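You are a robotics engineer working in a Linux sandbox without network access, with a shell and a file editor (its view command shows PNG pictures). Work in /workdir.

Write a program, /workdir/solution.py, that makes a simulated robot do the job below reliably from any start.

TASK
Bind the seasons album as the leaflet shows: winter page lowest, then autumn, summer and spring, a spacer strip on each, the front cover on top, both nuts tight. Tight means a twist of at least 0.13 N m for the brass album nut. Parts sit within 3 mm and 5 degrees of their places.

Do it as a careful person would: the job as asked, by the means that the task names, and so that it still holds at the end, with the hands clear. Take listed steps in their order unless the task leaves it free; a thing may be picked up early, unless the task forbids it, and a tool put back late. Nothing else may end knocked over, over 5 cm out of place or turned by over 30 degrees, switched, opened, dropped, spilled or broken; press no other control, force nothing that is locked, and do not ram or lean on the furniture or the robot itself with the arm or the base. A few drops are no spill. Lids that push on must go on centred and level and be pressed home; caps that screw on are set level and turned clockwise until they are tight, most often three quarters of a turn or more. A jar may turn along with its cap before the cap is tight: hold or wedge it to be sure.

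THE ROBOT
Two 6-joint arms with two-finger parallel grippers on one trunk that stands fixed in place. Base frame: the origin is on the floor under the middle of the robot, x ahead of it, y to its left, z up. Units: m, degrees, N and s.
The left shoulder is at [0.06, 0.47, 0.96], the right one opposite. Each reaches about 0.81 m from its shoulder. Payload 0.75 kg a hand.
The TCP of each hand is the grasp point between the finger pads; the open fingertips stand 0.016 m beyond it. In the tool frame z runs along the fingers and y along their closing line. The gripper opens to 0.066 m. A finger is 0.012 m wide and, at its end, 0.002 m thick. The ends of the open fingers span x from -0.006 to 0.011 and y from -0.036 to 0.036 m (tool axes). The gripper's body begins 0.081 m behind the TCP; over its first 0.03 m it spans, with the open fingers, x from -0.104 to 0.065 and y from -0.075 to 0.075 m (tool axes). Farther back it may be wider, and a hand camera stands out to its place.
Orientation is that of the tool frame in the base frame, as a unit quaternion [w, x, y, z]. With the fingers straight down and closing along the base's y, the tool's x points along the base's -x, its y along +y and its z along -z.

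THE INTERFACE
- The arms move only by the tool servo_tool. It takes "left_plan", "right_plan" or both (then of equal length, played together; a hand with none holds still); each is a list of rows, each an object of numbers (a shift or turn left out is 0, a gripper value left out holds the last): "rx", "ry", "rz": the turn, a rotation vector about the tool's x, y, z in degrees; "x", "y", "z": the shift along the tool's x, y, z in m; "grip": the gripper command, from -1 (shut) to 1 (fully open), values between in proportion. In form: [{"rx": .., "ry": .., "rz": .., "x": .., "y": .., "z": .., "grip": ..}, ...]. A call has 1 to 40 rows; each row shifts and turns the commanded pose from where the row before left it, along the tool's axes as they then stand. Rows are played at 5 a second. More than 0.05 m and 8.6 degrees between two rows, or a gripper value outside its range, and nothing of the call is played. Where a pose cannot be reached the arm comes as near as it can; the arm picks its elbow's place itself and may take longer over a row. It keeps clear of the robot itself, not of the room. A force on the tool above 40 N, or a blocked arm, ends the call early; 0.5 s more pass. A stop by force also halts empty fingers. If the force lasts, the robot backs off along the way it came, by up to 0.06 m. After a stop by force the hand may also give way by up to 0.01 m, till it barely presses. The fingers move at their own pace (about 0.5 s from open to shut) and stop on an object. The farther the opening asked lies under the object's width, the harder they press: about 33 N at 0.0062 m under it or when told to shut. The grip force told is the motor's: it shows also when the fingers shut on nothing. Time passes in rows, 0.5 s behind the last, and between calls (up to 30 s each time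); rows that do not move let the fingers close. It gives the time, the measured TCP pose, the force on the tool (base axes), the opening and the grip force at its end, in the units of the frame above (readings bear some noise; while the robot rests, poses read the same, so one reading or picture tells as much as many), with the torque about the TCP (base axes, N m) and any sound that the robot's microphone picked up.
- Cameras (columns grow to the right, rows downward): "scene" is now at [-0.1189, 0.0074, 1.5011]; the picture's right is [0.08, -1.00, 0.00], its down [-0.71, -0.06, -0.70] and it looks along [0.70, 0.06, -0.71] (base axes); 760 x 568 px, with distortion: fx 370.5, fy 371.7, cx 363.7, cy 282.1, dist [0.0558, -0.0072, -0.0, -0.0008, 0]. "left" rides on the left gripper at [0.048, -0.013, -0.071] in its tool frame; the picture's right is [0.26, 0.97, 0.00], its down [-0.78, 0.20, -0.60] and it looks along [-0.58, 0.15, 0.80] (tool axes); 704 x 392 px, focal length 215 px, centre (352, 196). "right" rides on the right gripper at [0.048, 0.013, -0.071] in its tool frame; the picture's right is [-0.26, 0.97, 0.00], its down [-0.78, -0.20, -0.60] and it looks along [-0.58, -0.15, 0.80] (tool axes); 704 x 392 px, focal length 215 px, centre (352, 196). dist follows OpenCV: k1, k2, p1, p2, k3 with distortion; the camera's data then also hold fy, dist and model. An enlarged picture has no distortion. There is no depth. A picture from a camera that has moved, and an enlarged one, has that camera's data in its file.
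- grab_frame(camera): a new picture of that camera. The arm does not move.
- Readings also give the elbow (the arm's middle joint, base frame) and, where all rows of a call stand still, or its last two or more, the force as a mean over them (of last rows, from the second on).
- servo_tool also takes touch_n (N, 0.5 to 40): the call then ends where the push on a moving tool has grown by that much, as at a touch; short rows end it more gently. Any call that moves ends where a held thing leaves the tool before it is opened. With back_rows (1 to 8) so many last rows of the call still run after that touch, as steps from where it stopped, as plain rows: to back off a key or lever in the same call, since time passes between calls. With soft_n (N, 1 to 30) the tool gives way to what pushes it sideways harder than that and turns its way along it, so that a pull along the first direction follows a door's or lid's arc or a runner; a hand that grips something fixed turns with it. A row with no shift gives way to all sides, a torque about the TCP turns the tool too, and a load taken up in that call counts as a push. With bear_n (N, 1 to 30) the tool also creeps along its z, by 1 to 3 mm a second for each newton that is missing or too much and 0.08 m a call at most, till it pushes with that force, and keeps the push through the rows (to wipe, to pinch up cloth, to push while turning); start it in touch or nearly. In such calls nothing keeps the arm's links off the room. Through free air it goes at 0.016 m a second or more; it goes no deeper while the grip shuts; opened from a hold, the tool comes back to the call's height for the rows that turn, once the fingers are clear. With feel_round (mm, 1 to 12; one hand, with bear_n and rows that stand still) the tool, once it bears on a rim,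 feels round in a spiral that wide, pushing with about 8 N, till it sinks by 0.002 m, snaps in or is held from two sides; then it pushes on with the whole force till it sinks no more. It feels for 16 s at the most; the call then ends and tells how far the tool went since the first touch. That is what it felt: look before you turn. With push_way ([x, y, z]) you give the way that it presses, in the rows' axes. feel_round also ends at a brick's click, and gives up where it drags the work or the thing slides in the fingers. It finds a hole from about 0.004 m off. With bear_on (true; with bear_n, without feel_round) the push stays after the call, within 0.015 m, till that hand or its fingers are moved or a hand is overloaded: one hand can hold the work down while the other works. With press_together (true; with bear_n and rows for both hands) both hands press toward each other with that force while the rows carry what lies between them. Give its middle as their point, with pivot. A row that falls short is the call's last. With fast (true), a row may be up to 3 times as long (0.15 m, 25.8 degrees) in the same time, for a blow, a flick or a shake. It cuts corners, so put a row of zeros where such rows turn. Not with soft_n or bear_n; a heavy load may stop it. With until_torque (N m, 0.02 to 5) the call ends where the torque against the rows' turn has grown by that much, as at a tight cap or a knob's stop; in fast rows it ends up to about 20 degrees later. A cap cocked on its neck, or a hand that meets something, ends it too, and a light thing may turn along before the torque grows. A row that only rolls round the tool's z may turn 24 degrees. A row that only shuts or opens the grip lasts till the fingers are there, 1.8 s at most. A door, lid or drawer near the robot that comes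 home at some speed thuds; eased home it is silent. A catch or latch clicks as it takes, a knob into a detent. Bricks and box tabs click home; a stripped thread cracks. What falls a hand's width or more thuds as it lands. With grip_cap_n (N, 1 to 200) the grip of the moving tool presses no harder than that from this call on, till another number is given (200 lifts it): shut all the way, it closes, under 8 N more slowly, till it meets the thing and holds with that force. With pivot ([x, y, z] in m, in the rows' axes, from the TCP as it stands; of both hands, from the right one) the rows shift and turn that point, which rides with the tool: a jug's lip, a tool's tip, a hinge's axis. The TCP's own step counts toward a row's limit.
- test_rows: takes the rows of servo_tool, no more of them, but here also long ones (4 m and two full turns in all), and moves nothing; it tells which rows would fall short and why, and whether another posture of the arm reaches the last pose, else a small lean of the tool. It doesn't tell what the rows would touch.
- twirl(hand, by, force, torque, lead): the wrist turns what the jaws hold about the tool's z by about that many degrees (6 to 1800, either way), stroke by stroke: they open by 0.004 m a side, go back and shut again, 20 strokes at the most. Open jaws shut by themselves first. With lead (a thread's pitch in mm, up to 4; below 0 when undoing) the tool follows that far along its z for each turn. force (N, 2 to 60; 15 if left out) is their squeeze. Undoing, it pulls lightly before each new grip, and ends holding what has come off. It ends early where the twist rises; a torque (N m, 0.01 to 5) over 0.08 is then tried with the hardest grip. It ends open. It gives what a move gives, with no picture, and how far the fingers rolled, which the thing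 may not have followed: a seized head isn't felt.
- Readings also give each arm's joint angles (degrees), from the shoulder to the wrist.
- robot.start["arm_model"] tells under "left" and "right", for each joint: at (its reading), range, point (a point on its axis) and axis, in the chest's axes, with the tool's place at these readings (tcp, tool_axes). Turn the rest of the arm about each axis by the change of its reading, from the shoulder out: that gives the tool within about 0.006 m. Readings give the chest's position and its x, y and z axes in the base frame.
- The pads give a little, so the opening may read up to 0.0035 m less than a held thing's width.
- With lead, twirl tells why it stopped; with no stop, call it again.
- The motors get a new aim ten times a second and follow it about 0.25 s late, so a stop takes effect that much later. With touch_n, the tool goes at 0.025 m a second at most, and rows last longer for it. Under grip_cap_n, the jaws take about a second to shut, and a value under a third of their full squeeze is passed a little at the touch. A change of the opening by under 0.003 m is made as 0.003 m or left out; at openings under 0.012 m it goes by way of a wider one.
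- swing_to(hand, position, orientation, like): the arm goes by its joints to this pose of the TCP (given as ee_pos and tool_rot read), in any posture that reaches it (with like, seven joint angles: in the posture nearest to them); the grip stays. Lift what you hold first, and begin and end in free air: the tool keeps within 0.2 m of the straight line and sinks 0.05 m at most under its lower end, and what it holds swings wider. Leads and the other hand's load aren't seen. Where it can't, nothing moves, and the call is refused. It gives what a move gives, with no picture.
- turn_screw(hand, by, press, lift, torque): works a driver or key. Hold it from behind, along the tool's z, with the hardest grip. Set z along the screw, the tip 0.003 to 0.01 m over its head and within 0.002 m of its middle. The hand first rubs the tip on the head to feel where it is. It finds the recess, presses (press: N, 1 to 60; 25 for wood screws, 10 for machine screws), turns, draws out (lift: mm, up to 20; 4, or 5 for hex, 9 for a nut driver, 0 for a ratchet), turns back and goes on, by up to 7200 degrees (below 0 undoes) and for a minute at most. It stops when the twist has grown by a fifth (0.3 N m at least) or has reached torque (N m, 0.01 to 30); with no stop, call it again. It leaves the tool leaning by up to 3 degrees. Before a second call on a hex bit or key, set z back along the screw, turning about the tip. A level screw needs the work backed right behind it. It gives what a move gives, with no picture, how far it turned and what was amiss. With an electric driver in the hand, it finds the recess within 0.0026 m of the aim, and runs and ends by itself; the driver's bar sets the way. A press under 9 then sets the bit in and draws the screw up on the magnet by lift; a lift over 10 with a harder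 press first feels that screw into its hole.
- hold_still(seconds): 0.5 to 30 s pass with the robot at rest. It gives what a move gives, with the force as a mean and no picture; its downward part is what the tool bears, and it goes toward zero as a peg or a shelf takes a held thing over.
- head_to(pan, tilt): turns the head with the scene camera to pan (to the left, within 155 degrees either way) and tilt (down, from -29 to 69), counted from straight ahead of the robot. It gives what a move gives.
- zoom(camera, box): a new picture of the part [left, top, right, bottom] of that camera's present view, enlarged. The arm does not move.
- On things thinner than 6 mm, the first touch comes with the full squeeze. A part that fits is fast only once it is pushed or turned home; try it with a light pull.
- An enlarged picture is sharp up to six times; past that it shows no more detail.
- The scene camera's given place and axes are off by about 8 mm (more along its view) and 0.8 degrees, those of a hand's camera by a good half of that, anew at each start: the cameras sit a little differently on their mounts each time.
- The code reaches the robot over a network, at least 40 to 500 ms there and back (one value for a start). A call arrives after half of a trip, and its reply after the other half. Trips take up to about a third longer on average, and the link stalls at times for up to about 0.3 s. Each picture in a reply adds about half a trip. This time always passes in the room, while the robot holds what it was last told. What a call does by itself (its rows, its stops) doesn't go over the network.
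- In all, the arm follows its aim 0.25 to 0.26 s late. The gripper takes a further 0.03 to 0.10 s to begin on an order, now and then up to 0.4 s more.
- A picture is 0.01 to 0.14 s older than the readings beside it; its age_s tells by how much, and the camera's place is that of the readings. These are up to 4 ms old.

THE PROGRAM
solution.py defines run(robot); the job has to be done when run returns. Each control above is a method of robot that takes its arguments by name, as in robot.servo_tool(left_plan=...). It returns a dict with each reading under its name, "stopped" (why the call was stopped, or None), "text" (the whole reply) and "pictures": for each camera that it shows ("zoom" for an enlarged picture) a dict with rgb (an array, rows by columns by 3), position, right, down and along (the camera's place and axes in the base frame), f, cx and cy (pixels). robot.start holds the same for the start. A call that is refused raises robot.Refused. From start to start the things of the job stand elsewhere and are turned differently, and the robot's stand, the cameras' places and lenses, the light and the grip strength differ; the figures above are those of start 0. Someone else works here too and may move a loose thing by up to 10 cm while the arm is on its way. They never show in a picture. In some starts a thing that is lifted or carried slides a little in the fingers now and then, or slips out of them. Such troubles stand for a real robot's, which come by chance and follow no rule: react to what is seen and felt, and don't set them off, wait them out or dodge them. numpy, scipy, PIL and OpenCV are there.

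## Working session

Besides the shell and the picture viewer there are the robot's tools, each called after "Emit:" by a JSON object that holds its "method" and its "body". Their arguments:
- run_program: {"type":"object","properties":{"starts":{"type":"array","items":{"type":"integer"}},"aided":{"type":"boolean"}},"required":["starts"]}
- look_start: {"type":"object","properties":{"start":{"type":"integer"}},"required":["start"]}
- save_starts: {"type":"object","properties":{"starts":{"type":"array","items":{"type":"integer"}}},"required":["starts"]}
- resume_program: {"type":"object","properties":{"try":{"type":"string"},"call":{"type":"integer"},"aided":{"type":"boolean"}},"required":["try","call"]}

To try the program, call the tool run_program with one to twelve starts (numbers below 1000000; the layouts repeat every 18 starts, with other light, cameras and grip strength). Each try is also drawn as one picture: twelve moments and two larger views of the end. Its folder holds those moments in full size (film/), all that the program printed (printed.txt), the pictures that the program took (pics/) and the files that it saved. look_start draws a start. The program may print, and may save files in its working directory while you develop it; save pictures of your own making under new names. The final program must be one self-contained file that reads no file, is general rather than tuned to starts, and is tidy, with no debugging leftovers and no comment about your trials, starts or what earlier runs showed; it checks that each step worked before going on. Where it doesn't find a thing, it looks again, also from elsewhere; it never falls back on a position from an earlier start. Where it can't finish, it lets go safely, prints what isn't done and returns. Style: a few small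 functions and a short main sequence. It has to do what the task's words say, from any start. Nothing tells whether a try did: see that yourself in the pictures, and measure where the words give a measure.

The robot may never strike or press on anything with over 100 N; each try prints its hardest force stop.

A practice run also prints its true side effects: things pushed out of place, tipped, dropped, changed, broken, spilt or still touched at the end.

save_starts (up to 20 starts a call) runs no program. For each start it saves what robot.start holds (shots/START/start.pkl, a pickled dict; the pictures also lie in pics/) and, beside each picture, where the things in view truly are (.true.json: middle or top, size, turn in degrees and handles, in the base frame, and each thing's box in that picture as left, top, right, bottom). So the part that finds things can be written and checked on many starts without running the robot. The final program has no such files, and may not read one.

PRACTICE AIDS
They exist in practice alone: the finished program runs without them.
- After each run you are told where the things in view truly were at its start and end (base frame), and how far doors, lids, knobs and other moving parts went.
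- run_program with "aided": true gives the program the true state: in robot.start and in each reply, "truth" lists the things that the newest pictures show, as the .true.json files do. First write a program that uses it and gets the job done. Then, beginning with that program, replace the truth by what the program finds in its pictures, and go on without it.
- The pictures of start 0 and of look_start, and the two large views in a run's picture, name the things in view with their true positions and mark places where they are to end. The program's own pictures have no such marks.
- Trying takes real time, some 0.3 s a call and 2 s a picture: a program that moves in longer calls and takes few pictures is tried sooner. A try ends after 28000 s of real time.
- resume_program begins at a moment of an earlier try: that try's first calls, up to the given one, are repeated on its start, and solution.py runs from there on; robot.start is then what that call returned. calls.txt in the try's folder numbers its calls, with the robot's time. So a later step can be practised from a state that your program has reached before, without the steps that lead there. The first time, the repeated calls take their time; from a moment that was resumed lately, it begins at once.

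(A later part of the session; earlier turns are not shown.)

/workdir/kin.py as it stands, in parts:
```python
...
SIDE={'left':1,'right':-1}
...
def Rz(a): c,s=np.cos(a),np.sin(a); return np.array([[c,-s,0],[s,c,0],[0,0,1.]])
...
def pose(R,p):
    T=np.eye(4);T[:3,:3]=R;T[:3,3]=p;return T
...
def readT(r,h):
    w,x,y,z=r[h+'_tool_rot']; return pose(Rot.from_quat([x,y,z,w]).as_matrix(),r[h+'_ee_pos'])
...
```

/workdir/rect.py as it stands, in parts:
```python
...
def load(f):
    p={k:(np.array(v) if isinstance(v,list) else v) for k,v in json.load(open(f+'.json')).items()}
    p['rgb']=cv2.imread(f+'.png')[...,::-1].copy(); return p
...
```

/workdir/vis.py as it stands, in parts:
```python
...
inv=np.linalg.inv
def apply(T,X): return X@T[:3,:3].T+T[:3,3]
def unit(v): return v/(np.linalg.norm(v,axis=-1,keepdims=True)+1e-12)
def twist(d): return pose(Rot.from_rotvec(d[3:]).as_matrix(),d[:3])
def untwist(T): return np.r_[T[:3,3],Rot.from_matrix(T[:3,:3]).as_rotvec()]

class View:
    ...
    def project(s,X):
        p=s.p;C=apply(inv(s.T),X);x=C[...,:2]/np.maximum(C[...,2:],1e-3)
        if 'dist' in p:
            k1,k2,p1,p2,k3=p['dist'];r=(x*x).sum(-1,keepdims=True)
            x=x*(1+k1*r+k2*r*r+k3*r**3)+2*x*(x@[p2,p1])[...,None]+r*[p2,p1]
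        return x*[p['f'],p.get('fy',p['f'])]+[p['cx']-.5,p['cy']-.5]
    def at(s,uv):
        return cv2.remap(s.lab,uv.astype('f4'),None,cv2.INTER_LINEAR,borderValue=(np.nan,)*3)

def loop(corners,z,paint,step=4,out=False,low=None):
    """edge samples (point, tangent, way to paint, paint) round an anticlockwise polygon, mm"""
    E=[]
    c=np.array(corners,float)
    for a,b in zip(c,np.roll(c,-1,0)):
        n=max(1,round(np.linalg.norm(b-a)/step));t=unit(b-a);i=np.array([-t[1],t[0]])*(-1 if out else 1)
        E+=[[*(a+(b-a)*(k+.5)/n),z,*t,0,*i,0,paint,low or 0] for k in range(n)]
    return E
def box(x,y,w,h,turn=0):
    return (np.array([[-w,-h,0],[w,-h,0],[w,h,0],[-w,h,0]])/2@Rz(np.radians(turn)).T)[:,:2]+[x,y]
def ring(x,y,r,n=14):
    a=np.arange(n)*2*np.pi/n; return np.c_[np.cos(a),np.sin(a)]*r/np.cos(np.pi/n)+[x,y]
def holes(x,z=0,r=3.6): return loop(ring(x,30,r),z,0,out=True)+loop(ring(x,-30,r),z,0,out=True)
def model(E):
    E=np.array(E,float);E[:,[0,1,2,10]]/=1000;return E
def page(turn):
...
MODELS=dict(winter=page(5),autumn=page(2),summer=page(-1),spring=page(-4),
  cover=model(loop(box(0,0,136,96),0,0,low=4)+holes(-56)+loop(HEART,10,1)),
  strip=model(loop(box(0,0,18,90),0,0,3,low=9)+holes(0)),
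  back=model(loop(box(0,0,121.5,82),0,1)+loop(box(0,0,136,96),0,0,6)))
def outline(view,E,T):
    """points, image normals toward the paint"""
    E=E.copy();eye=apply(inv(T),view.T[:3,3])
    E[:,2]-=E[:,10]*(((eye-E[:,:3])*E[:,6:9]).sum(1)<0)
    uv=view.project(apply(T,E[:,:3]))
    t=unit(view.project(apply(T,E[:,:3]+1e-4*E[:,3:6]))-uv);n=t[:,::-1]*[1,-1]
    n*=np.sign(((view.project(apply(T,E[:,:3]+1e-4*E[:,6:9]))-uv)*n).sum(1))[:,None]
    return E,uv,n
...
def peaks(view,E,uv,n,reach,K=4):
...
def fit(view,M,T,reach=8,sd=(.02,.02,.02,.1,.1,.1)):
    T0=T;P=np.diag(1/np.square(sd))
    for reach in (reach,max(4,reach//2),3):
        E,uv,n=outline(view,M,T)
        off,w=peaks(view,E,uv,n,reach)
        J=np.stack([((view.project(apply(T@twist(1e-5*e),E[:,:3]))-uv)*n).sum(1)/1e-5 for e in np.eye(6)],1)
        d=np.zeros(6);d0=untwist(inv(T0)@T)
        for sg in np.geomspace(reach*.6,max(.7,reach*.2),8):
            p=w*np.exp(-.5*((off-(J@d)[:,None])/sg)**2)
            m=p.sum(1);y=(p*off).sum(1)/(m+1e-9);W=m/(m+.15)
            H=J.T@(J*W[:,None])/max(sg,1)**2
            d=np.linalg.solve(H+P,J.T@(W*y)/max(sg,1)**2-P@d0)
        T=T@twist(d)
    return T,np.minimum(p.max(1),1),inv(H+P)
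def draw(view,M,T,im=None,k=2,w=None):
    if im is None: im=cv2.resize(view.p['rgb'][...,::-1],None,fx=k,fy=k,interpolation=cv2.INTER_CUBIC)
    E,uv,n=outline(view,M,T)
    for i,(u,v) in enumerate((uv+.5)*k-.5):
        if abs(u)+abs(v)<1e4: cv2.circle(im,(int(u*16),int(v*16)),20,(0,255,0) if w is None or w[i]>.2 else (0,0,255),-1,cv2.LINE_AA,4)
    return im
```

```bash
cd /workdir && cat > see.py <<'E'
from vis import *
MODELS['nut']=model(loop(ring(0,0,10.8,24),0,0,low=10)+loop(ring(0,0,2.8,8),0,1))
MODELS['back']=model(loop(box(0,0,121.5,82),0,0,out=True)+loop(box(0,0,136,96),0,0,6))
PAINT=dict(winter=(47,9,-45),autumn=(66,22,53),summer=(85,-10,63),spring=(53,-38,32),cover=(27,30,11),back=(27,30,11),strip=(50,9,28),nut=(30,9,28))
TOP=dict(winter=.011,autumn=.011,summer=.011,spring=.011,cover=.012,back=.004,strip=.009,nut=.010)
def balanced(view):
    rgb=view.p['rgb'].astype('f4');white=np.percentile(rgb.reshape(-1,3),95,0)
    return cv2.cvtColor(np.clip(rgb/white.astype('f4')*.86,0,1),cv2.COLOR_RGB2Lab)
def guesses(view,kind,near,reach,z,count):
    """likeliest flat poses of a part within reach of a point, by its colour"""
    cell=.002;g=np.arange(-reach-.08,reach+.08,cell)
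    X=np.dstack([*np.meshgrid(near[0]+g,near[1]+g,indexing='ij'),np.full((len(g),)*2,z)])
    lab=cv2.remap(balanced(view),view.project(X).astype('f4'),None,cv2.INTER_LINEAR)
    c=np.array(PAINT[kind]);u=unit(c[1:]);d=lab-c
    like=np.exp(-.5*((d[...,0]/14)**2+(d[...,1:]@u/(.3*np.hypot(*c[1:])))**2+(d[...,1:]@[-u[1],u[0]]/8)**2)).astype('f4')
    E=MODELS[kind];E=E[(E[:,9]==0)&(E[:,2]==0)]
    turns=np.radians(np.arange(0,{'nut':1,'strip':180}.get(kind,360),5));S=[]
    for a in turns:
        K=np.zeros((101,101),'f4')
        for depth,sign in((.003,1),(-.005,-1)):
            i=np.round((E[:,:3]+depth*E[:,6:9])@Rz(a).T/cell).astype(int)+50
            np.add.at(K,(i[:,0],i[:,1]),sign/len(E))
        S.append(cv2.filter2D(cv2.blur(like,(2,2)),-1,K,borderType=cv2.BORDER_CONSTANT))
    turn=np.argmax(S,0);S=np.max(S,0);out=[]
    for _ in range(count):
        i=np.unravel_index(S.argmax(),S.shape)
        out.append((S[i],pose(Rz(turns[turn[i]]),X[i])))
        S[np.linalg.norm(X-X[i],axis=2)<.02]=-1
    return out
E
cat > t4.py <<'E'
import pickle,glob,time
from see import *
np.set_printoptions(precision=3,suppress=True,linewidth=200)
ims=[]
for f in sorted(glob.glob('runs/009_*/log.pkl'))[:4]:
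    L=pickle.load(open(f,'rb'));t0=time.time()
    vs=[View(p) for t,p,_,r in L if t in('wide','tile')]
    s,B=guesses(vs[0],'back',[.48,.05],.3,.753,1)[0];print(f,round(s,2),B[:3,3])
    for v,sg in zip(vs[1:],(1,-1)):
        im=v.p['rgb'][...,::-1].copy()
        for kind in MODELS:
            o=[]
            for s,T in guesses(v,kind,B[:3,3]+[-.05,.23*sg,0],.2,.749+TOP[kind],{'strip':6,'nut':4}.get(kind,2)):
                if s<.12: continue
                T,w,cov=max((fit(v,MODELS[kind],T@pose(Rz(a),[0,0,0]),8,(.01,.01,.005,.05,.05,.1)) for a in(0,np.pi)),key=lambda o:o[1].sum())
                o.append(f'{s:.2f}/{w.mean():.2f}')
                if w.mean()>.45: draw(v,MODELS[kind],T,im,1,w)
            if o:print('  ',sg,kind,*o,end='')
        print()
        ims.append(im[100:440])
    print(time.time()-t0)
cv2.imwrite('v/a.png',np.vstack([np.hstack(ims[i:i+2]) for i in range(0,8,2)]))
E
python3 t4.py
```

```text
runs/009_start0/log.pkl 0.44 [0.616 0.028 0.753]
   1 winter 0.49/0.63 0.31/0.04   1 autumn 0.46/0.67 0.26/0.15   1 summer 0.52/0.57 0.27/0.04   1 cover 0.80/0.77 0.40/0.29   1 strip 0.27/0.26 0.22/0.24 0.22/0.35 0.21/0.19 0.21/0.15 0.20/0.31   1 back 0.43/0.40 0.26/0.35   1 nut 0.34/0.33 0.26/0.24 0.26/0.12 0.22/0.23
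   -1 spring 0.57/0.65 0.26/0.07   -1 cover 0.31/0.48 0.25/0.29   -1 strip 0.64/0.71 0.63/0.73 0.62/0.69 0.62/0.70 0.35/0.49 0.34/0.48   -1 back 0.43/0.52 0.33/0.39   -1 nut 0.64/0.53 0.63/0.52 0.33/0.14 0.30/0.21
5.314509391784668
runs/009_start10/log.pkl 0.64 [ 0.41  -0.042  0.753]
   1 winter 0.46/0.68 0.19/0.04   1 autumn 0.51/0.67 0.25/0.16   1 summer 0.57/0.61 0.25/0.06   1 cover 0.76/0.77 0.38/0.35   1 strip 0.25/0.20 0.24/0.18 0.21/0.37 0.21/0.28 0.21/0.40 0.21/0.39   1 back 0.54/0.52 0.46/0.44   1 nut 0.40/0.36 0.29/0.21 0.24/0.30 0.21/0.10
   -1 spring 0.50/0.62 0.25/0.06   -1 cover 0.31/0.30 0.27/0.17   -1 strip 0.63/0.62 0.61/0.61 0.58/0.68 0.58/0.74 0.35/0.20 0.33/0.39   -1 back 0.50/0.37 0.39/0.29   -1 nut 0.70/0.49 0.68/0.48 0.38/0.24 0.38/0.23
4.889608383178711
runs/009_start13/log.pkl 0.5 [0.564 0.108 0.753]
   1 winter 0.52/0.63 0.25/0.04   1 autumn 0.52/0.64 0.28/0.17   1 summer 0.55/0.58 0.28/0.07   1 cover 0.71/0.76 0.37/0.33   1 strip 0.23/0.26 0.22/0.20 0.22/0.13 0.21/0.38 0.21/0.19 0.20/0.16   1 back 0.40/0.38 0.37/0.40   1 nut 0.42/0.34 0.28/0.10 0.27/0.12 0.26/0.14
   -1 spring 0.56/0.64 0.25/0.06   -1 cover 0.33/0.42 0.25/0.32   -1 strip 0.63/0.69 0.60/0.71 0.59/0.64 0.58/0.72 0.39/0.15 0.37/0.21   -1 back 0.44/0.46 0.34/0.35   -1 nut 0.69/0.48 0.65/0.54 0.41/0.11 0.38/0.14
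4.7869110107421875
runs/009_start15/log.pkl 0.74 [ 0.522 -0.02   0.753]
   1 winter 0.54/0.68 0.26/0.03   1 autumn 0.58/0.67 0.29/0.18   1 summer 0.57/0.63 0.27/0.05   1 cover 0.52/0.75 0.41/0.29   1 strip 0.23/0.21 0.23/0.39 0.22/0.16 0.22/0.39 0.21/0.18 0.21/0.41   1 back 0.50/0.36 0.37/0.14   1 nut 0.40/0.36 0.33/0.21 0.25/0.16 0.23/0.16
   -1 autumn 0.12/0.26 0.12/0.27   -1 spring 0.56/0.65 0.24/0.06   -1 cover 0.41/0.47 0.32/0.25   -1 strip 0.54/0.65 0.52/0.79 0.51/0.63 0.49/0.75 0.31/0.46 0.31/0.19   -1 back 0.55/0.48 0.40/0.31   -1 nut 0.74/0.51 0.73/0.50 0.37/0.23 0.36/0.24
4.828382730484009
```

View /workdir/v/a.png

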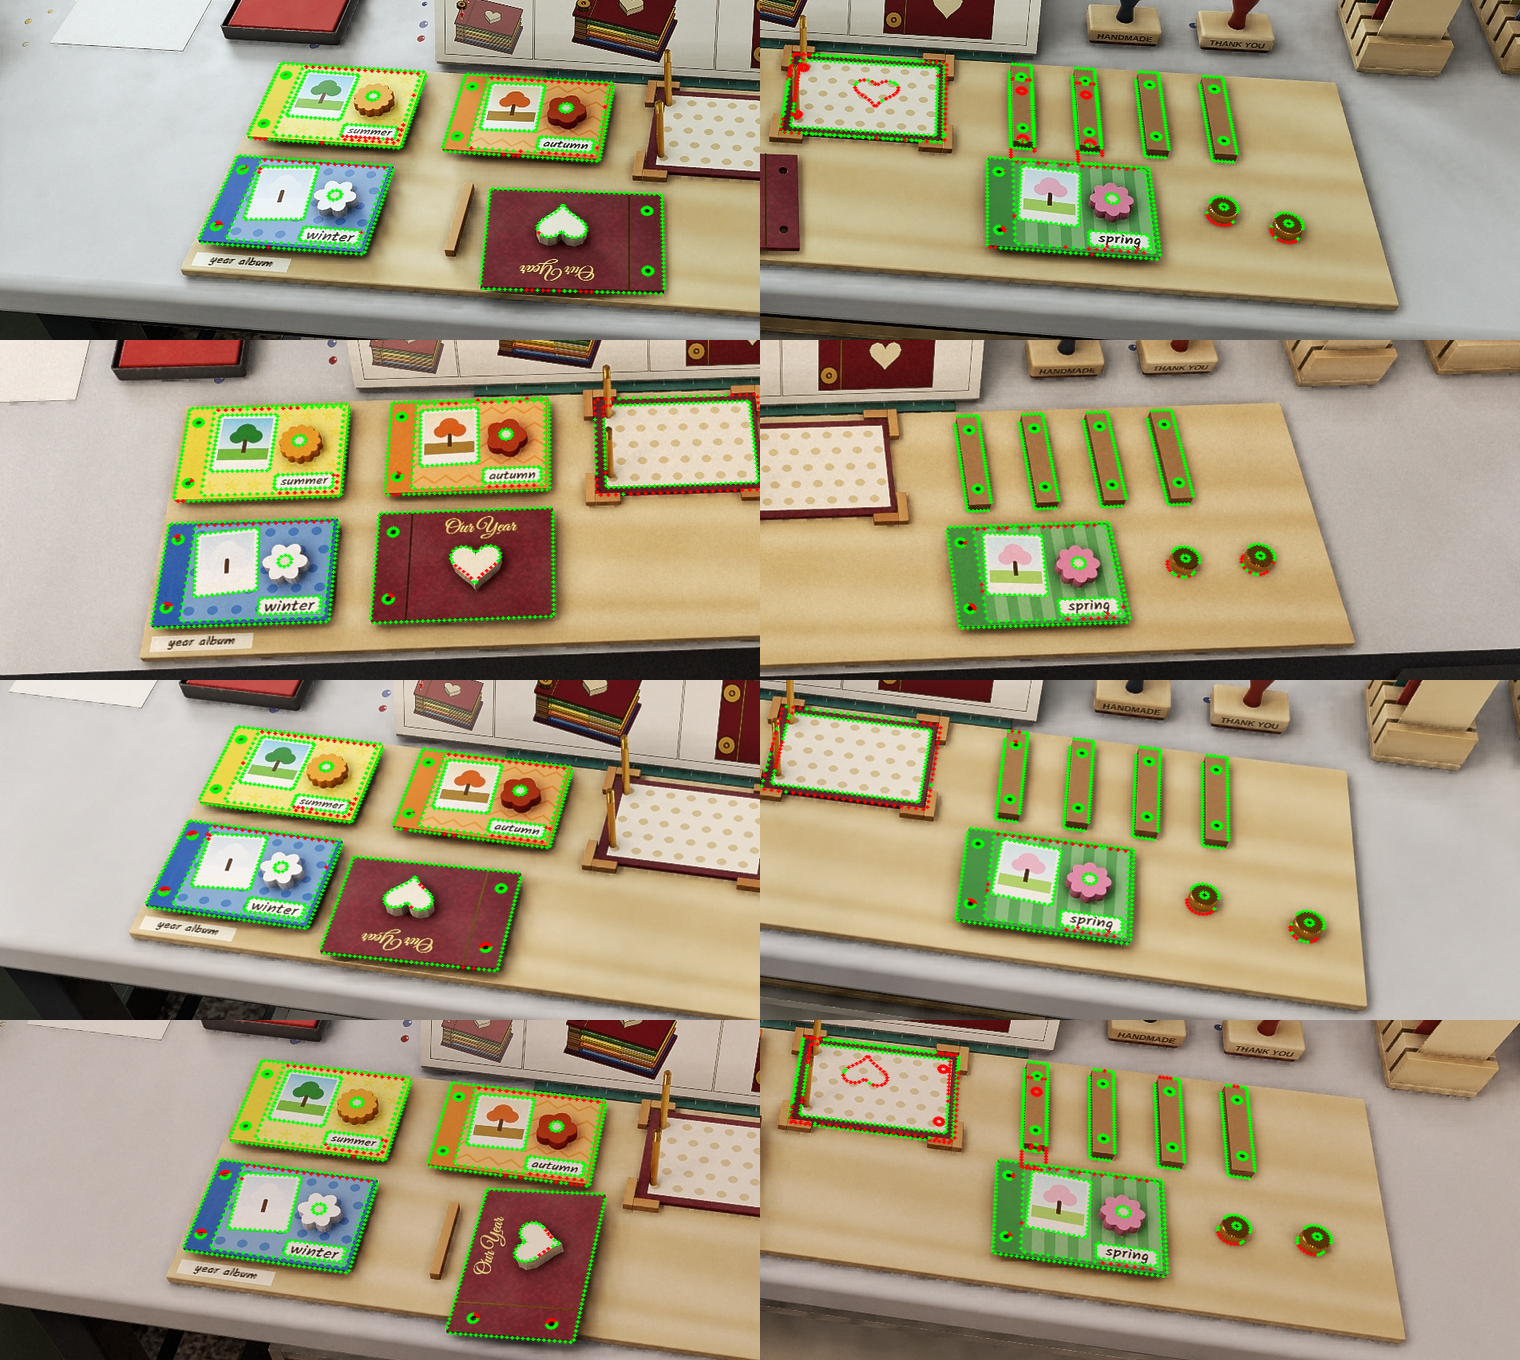

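```bash
cd /workdir && python3 - <<'E'
s=open('vis.py').read()
s=s.replace("paint,low or 0] for k","paint,low or 0,0] for k").replace("E[:,[0,1,2,10]]/=1000","E[:,[0,1,2,10,11]]/=1000")
s=s.replace("""    uv=view.project(apply(T,E[:,:3]))
    t=unit""","""    side=unit(np.cross(E[:,3:6],eye-E[:,:3]))*np.sign(E[:,11:])
    E[:,:3]+=side*abs(E[:,11:]);E[:,6:9]-=side
    uv=view.project(apply(T,E[:,:3]))
    t=unit""")
s=s.replace("def model(E):","""def rod(x,y,r,heights,paint): return [[x,y,z,0,0,1,0,0,0,paint,0,s*r] for z in heights for s in(-1,1)]
def model(E):""")
s=s.replace("    return T,np.minimum(p.max(1),1),inv(H+P)","    return T,np.minimum(p.max(1),1),H")
open('vis.py','w').write(s)
s=open('see.py').read()
s=s.replace("+loop(box(0,0,136,96),0,0,6))","+loop(box(0,0,136,96),0,0,6)+rod(-56,30,2.5,range(3,60,3),1)+rod(-56,-30,2.5,range(3,60,3),1))")
s+='''
def detect(view,kind,near,reach,board,count=1):
    found=[]
    for score,T in guesses(view,kind,near,reach,board+TOP[kind],count+2):
        if score>.25 and all(np.linalg.norm((T-F)[:2,3])>.02 for F,_ in found):
            T,w,H=max((fit(view,MODELS[kind],T@pose(Rz(a),0),8,(.01,.01,.005,.05,.05,.1)) for a in(0,np.pi)),key=lambda o:o[1].sum())
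            if score*w.mean()>(.12 if kind=='back' else .22): found.append((T,score*w.mean()))
    return [T for T,_ in sorted(found,key=lambda f:-f[1])[:count]]
def placed(M,T):
    M=M.copy();M[:,:3]=apply(T,M[:,:3])
    for k in(3,6): M[:,k:k+3]=M[:,k:k+3]@T[:3,:3].T
    return M
def aim(view,things):
    """the camera's pose from all the mapped things at once"""
    W=np.vstack([placed(MODELS[k],pose(T[:3,:3],T[:3,3]-view.T[:3,3]))+np.eye(12)[9]*2*i for i,(k,T) in enumerate(things)])
    C=pose(np.eye(3),view.T[:3,3]);uv=view.project(apply(C,W[:,:3]))
    W=W[(abs(uv-[352,150])<[380,180]).all(1)]
    trials=[]
    for d in np.mgrid[-8:9,-8:9,-4:5:4].reshape(3,-1).T:
        T=pose(Rot.from_rotvec(view.T[:3,:3]@d,degrees=True).as_matrix(),view.T[:3,3])
        _,uv,n=outline(view,W[::3],T)
        step=np.nan_to_num(np.linalg.norm((view.at((uv+2.5*n)[None])-view.at((uv-2.5*n)[None]))[0]*[.3,1,1],axis=1))
        trials.append(((step/(step+10)).sum(),T))
    trials.sort(key=lambda t:-t[0])
    T,w,_=max((fit(view,W,T,10) for _,T in trials[:10]),key=lambda o:o[1].sum())
    return C@inv(T)@view.T,w
'''
open('see.py','w').write(s)
E
cat > t4.py <<'E'
import pickle,glob,time,sys
from see import *
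np.set_printoptions(precision=3,suppress=True,linewidth=200)
for f in sorted(glob.glob('runs/009_*/log.pkl'))[int(sys.argv[1])::2]:
    L=pickle.load(open(f,'rb'));t0=time.time()
    vs=[View(p) for t,p,_,r in L if t in('wide','tile','album')]
    B=detect(vs[0],'back',[.48,.05],.3,.749)[0];things=[('back',B)];obs=[]
    def note(who,v,i,T,reach=6):
        T,w,H=fit(v,MODELS[things[i][0]],T,reach,(.01,.01,.01,.05,.05,.05));obs.append((who,v.T,i,inv(v.T)@T,H,w.sum(),w.mean()));return T,w
    note('scene',vs[3],0,B,12)
    for v,sg in zip(vs[1:],(1,-1)):
        for kind in list(MODELS):
            if kind=='back':continue
            for T in detect(v,kind,B[:3,3]+[-.05,.23*sg,0],.2,.749,{'strip':4,'nut':2}.get(kind,1)):
                if all(np.linalg.norm((T-F)[:2,3])>.02 for _,F in things): things.append((kind,T));note('scene',v,len(things)-1,T)
    print(f,len(things),[k[:3] for k,_ in things],time.time()-t0);ims=[]
    for t,p,_,r in L:
        if t in SIDE:
            v=View(p);C,w=aim(v,things);im=p['rgb'][...,::-1].copy();n=0
            for i,(k,T) in enumerate(things):
                T=v.T@inv(C)@T;uv=v.project(apply(T,MODELS[k][:,:3]))
                if (abs(uv-[352,120])<[350,120]).all(1).mean()>.4:
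                    T,w2=note((t,readT(r,t)),v,i,T,5);draw(v,MODELS[k],T,im,1,w2);n+=1
            print('   ',t,round(w.sum()),n,untwist(inv(v.T)@C)*[1e3,1e3,1e3,57,57,57]);ims.append(im[:260])
    pickle.dump((things,obs),open(f.replace('log','obs'),'wb'))
    cv2.imwrite(f.replace('log.pkl','fit.png'),np.hstack([np.vstack(ims[:6]),np.vstack(ims[6:])]))
E
export OMP_NUM_THREADS=1 OPENBLAS_NUM_THREADS=1; python3 t4.py 0 > o0.txt & python3 t4.py 1 >o1.txt; wait; grep -h runs o0.txt o1.txt; head -13 o0.txt
```

```text
runs/009_start0/log.pkl 12 ['bac', 'win', 'aut', 'sum', 'cov', 'spr', 'str', 'str', 'str', 'str', 'nut', 'nut'] 4.384356260299683
runs/009_start13/log.pkl 12 ['bac', 'win', 'aut', 'sum', 'cov', 'spr', 'str', 'str', 'str', 'str', 'nut', 'nut'] 4.198385715484619
runs/009_start2/log.pkl 12 ['bac', 'win', 'aut', 'sum', 'cov', 'spr', 'str', 'str', 'str', 'str', 'nut', 'nut'] 4.409758806228638
runs/009_start5/log.pkl 11 ['bac', 'win', 'aut', 'sum', 'cov', 'spr', 'str', 'str', 'str', 'str', 'nut'] 4.223926305770874
runs/009_start10/log.pkl 12 ['bac', 'win', 'aut', 'sum', 'cov', 'spr', 'str', 'str', 'str', 'str', 'nut', 'nut'] 4.63193154335022
runs/009_start15/log.pkl 12 ['bac', 'win', 'aut', 'sum', 'cov', 'spr', 'str', 'str', 'str', 'str', 'nut', 'nut'] 3.9896044731140137
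runs/009_start4/log.pkl 12 ['bac', 'win', 'aut', 'sum', 'cov', 'spr', 'str', 'str', 'str', 'str', 'nut', 'nut'] 4.243154287338257
runs/009_start7/log.pkl 12 ['bac', 'win', 'aut', 'sum', 'cov', 'spr', 'str', 'str', 'str', 'str', 'nut', 'nut'] 4.237092971801758
runs/009_start0/log.pkl 12 ['bac', 'win', 'aut', 'sum', 'cov', 'spr', 'str', 'str', 'str', 'str', 'nut', 'nut'] 4.384356260299683
    left 415 4 [14.204 17.764 14.244 -0.046 -3.756  0.828]
    left 310 7 [-3.708 19.639  4.937  3.796 -2.577 -0.531]
    left 442 4 [-26.304  -2.681   4.773  -0.266  -0.862   0.766]
    left 405 8 [-16.824   7.808   5.282   0.71   -2.569   0.108]
    left 187 9 [-0.015 17.013  7.532  1.119 -5.847 -0.583]
    left 336 8 [15.298  4.004  8.401 -2.248 -6.064  1.113]
    right 302 6 [-3.508 -1.117 -1.086 -1.844 -3.497  4.964]
    right 243 11 [ 2.614  1.716  5.71  -0.541  2.491  5.422]
    right 380 8 [-16.36   10.007   0.145   0.271  -1.778   5.4  ]
    right 490 8 [-20.19    4.47   -0.229   0.183  -3.05    5.361]
    right 237 7 [-9.349 -3.148  3.199 -1.286 -3.502  5.253]
    right 382 7 [-2.089  5.783  1.648 -0.801 -4.63   5.156]
```

View /workdir/runs/009_start0/fit.png

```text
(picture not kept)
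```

```bash
cd /workdir && cat > t2.py <<'E'
import pickle,glob
from vis import *
from scipy.optimize import least_squares
np.set_printoptions(precision=2,suppress=True,linewidth=200)
D=[];k=0
for f in sorted(glob.glob('runs/009_*/log.pkl')):
    L=pickle.load(open(f,'rb'))
    for h in SIDE:
        for t,p,_,r in L:
            if t in(h+'zoom',h+'grip'): D.append((k,h,View(p),r[h+'_gripper_width'],readT(r,h)))
        k+=1
def fm(g,w):
    a,e,dx1,dy1,dx2,dy2,dw=g;P=[]
    for s in(1,-1):
        y=w/2+dw
        for t in np.linspace(.002,.024,12): P.append([a+dx1*t,s*(y+e+dy1*t),.016-t,*unit(np.array([dx1,s*dy1,-1])),-1,0,0,0,0,0])
        if w>.01:
            for t in np.linspace(.002,.024,12): P.append([-a-dx2*t,s*(y+dy2*t),.016-t,*unit(np.array([-dx2,s*dy2,-1])),0,s,0,0,0,0])
            if w>.05:
              for t in np.linspace(-.7,.7,6): P.append([a*t,s*y,.016,1,0,0,0,s,0,0,0,0])
    return np.array(P)
g=np.array([.0053,.001,.26,.33,.2,.03,0.0003]);X=np.zeros((k,6))
for j,h,v,w,Tr in D:
    if w>.05:
        best=max((fit(v,fm(g,w),Tr@pose(np.eye(3),[a,b,0]),16,(.006,.006,.006,.01,.01,.01)) for a in(-.006,0,.006) for b in (-.005,0,.005)),key=lambda o:o[1].sum())
        X[j]=untwist(inv(Tr)@best[0]);print(j,X[j]*[1e3,1e3,1e3,57,57,57],best[1].mean())
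x=np.r_[g,X.ravel()]
for it in range(4):
    O=[]
    for j,h,v,w,Tr in D:
        E,uv,n=outline(v,fm(x[:7],w),Tr@twist(x[7+6*j:13+6*j]));off,wt=peaks(v,E,uv,n,5,1);O.append((uv+off*n,n,wt[:,0]))
    def res(x):
        R=[((v.project(apply(Tr@twist(x[7+6*j:13+6*j]),fm(x[:7],w)[:,:3]))-u)*n).sum(1)*wt for (j,h,v,w,Tr),(u,n,wt) in zip(D,O)]
        return np.r_[np.concatenate(R),(x[7:].reshape(-1,6)/[.006,.006,.006,.008,.008,.008]).ravel()]
    r=least_squares(res,x,loss='soft_l1',f_scale=.4,x_scale=np.r_[.001,.001,.05,.05,.05,.05,.001,np.tile([.001]*3+[.01]*3,k)],max_nfev=6);x=r.x
    print(x[:7]*[1e3,1e3,1,1,1,1,1e3],np.median(abs(r.fun)))
M=x[7:].reshape(-1,6)*[1e3,1e3,1e3,57.3,57.3,57.3];print(M,M.mean(0),M.std(0))
ims=[]
for j,h,v,w,Tr in D[:2]+D[3:5]:
    im=draw(v,fm(x[:7],w),Tr@twist(x[7+6*j:13+6*j]),k=2)
    ims.append(im[300:700,200:1200])
cv2.imwrite('v/b.png',np.hstack([np.vstack(ims[:2]),np.vstack(ims[2:])]))
E
time python3 t2.py | tail -22
```

```text
14 [ 9.83 -6.36 -1.6  -0.41  1.26  0.3 ] 0.4779008376257589
15 [ 1.35 -1.65  2.2   0.58  1.    0.82] 0.7761751631690683
[ 5.32 -0.21  0.23  0.41  0.27  0.07  0.1 ] 0.34091224373804196
[ 5.28 -0.16  0.21  0.41  0.29  0.07  0.03] 0.33828833192681285
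[ 5.28 -0.14  0.21  0.41  0.29  0.07  0.02] 0.321801495066529
[ 5.27 -0.16  0.21  0.41  0.29  0.07  0.03] 0.33243724873599384
[[ 6.    3.04  0.06 -1.68  0.03 -0.49]
 [-1.62  4.35  7.41  0.81 -0.02 -0.09]
 [ 0.96  0.36 -0.39 -1.16 -0.21 -0.28]
 [ 2.3   1.96  3.36  0.28  0.01  0.54]
 [ 6.41 -0.1  -4.18 -0.85  0.09 -0.04]
 [ 0.72 -2.53 -1.36  1.61 -0.26  0.65]
 [ 1.25 -6.41 -0.32  0.38 -0.45  0.45]
 [-0.44 -0.41  3.56  0.64 -0.2   0.  ]
 [10.38 -2.05 -4.83  0.52  0.54  0.23]
 [ 8.12  0.78 -1.28  0.34  0.27 -0.19]
 [-5.59  1.22  7.95 -0.7  -0.32 -0.27]
 [ 1.31 -0.25 -4.64  0.51  0.   -0.04]
 [ 0.67 -0.63 -0.94 -0.13  0.04  0.02]
 [ 6.45  5.92 -7.34  1.15  0.33  0.78]
 [10.62 -6.25 -2.29 -0.12  0.41  0.3 ]
 [ 2.19 -1.66  1.67  0.46  0.06  0.72]] [ 3.11 -0.17 -0.22  0.13  0.02  0.14] [4.33 3.19 4.11 0.84 0.26 0.38]
real	0m34.371s
user	0m36.178s
sys	0m0.228s
```

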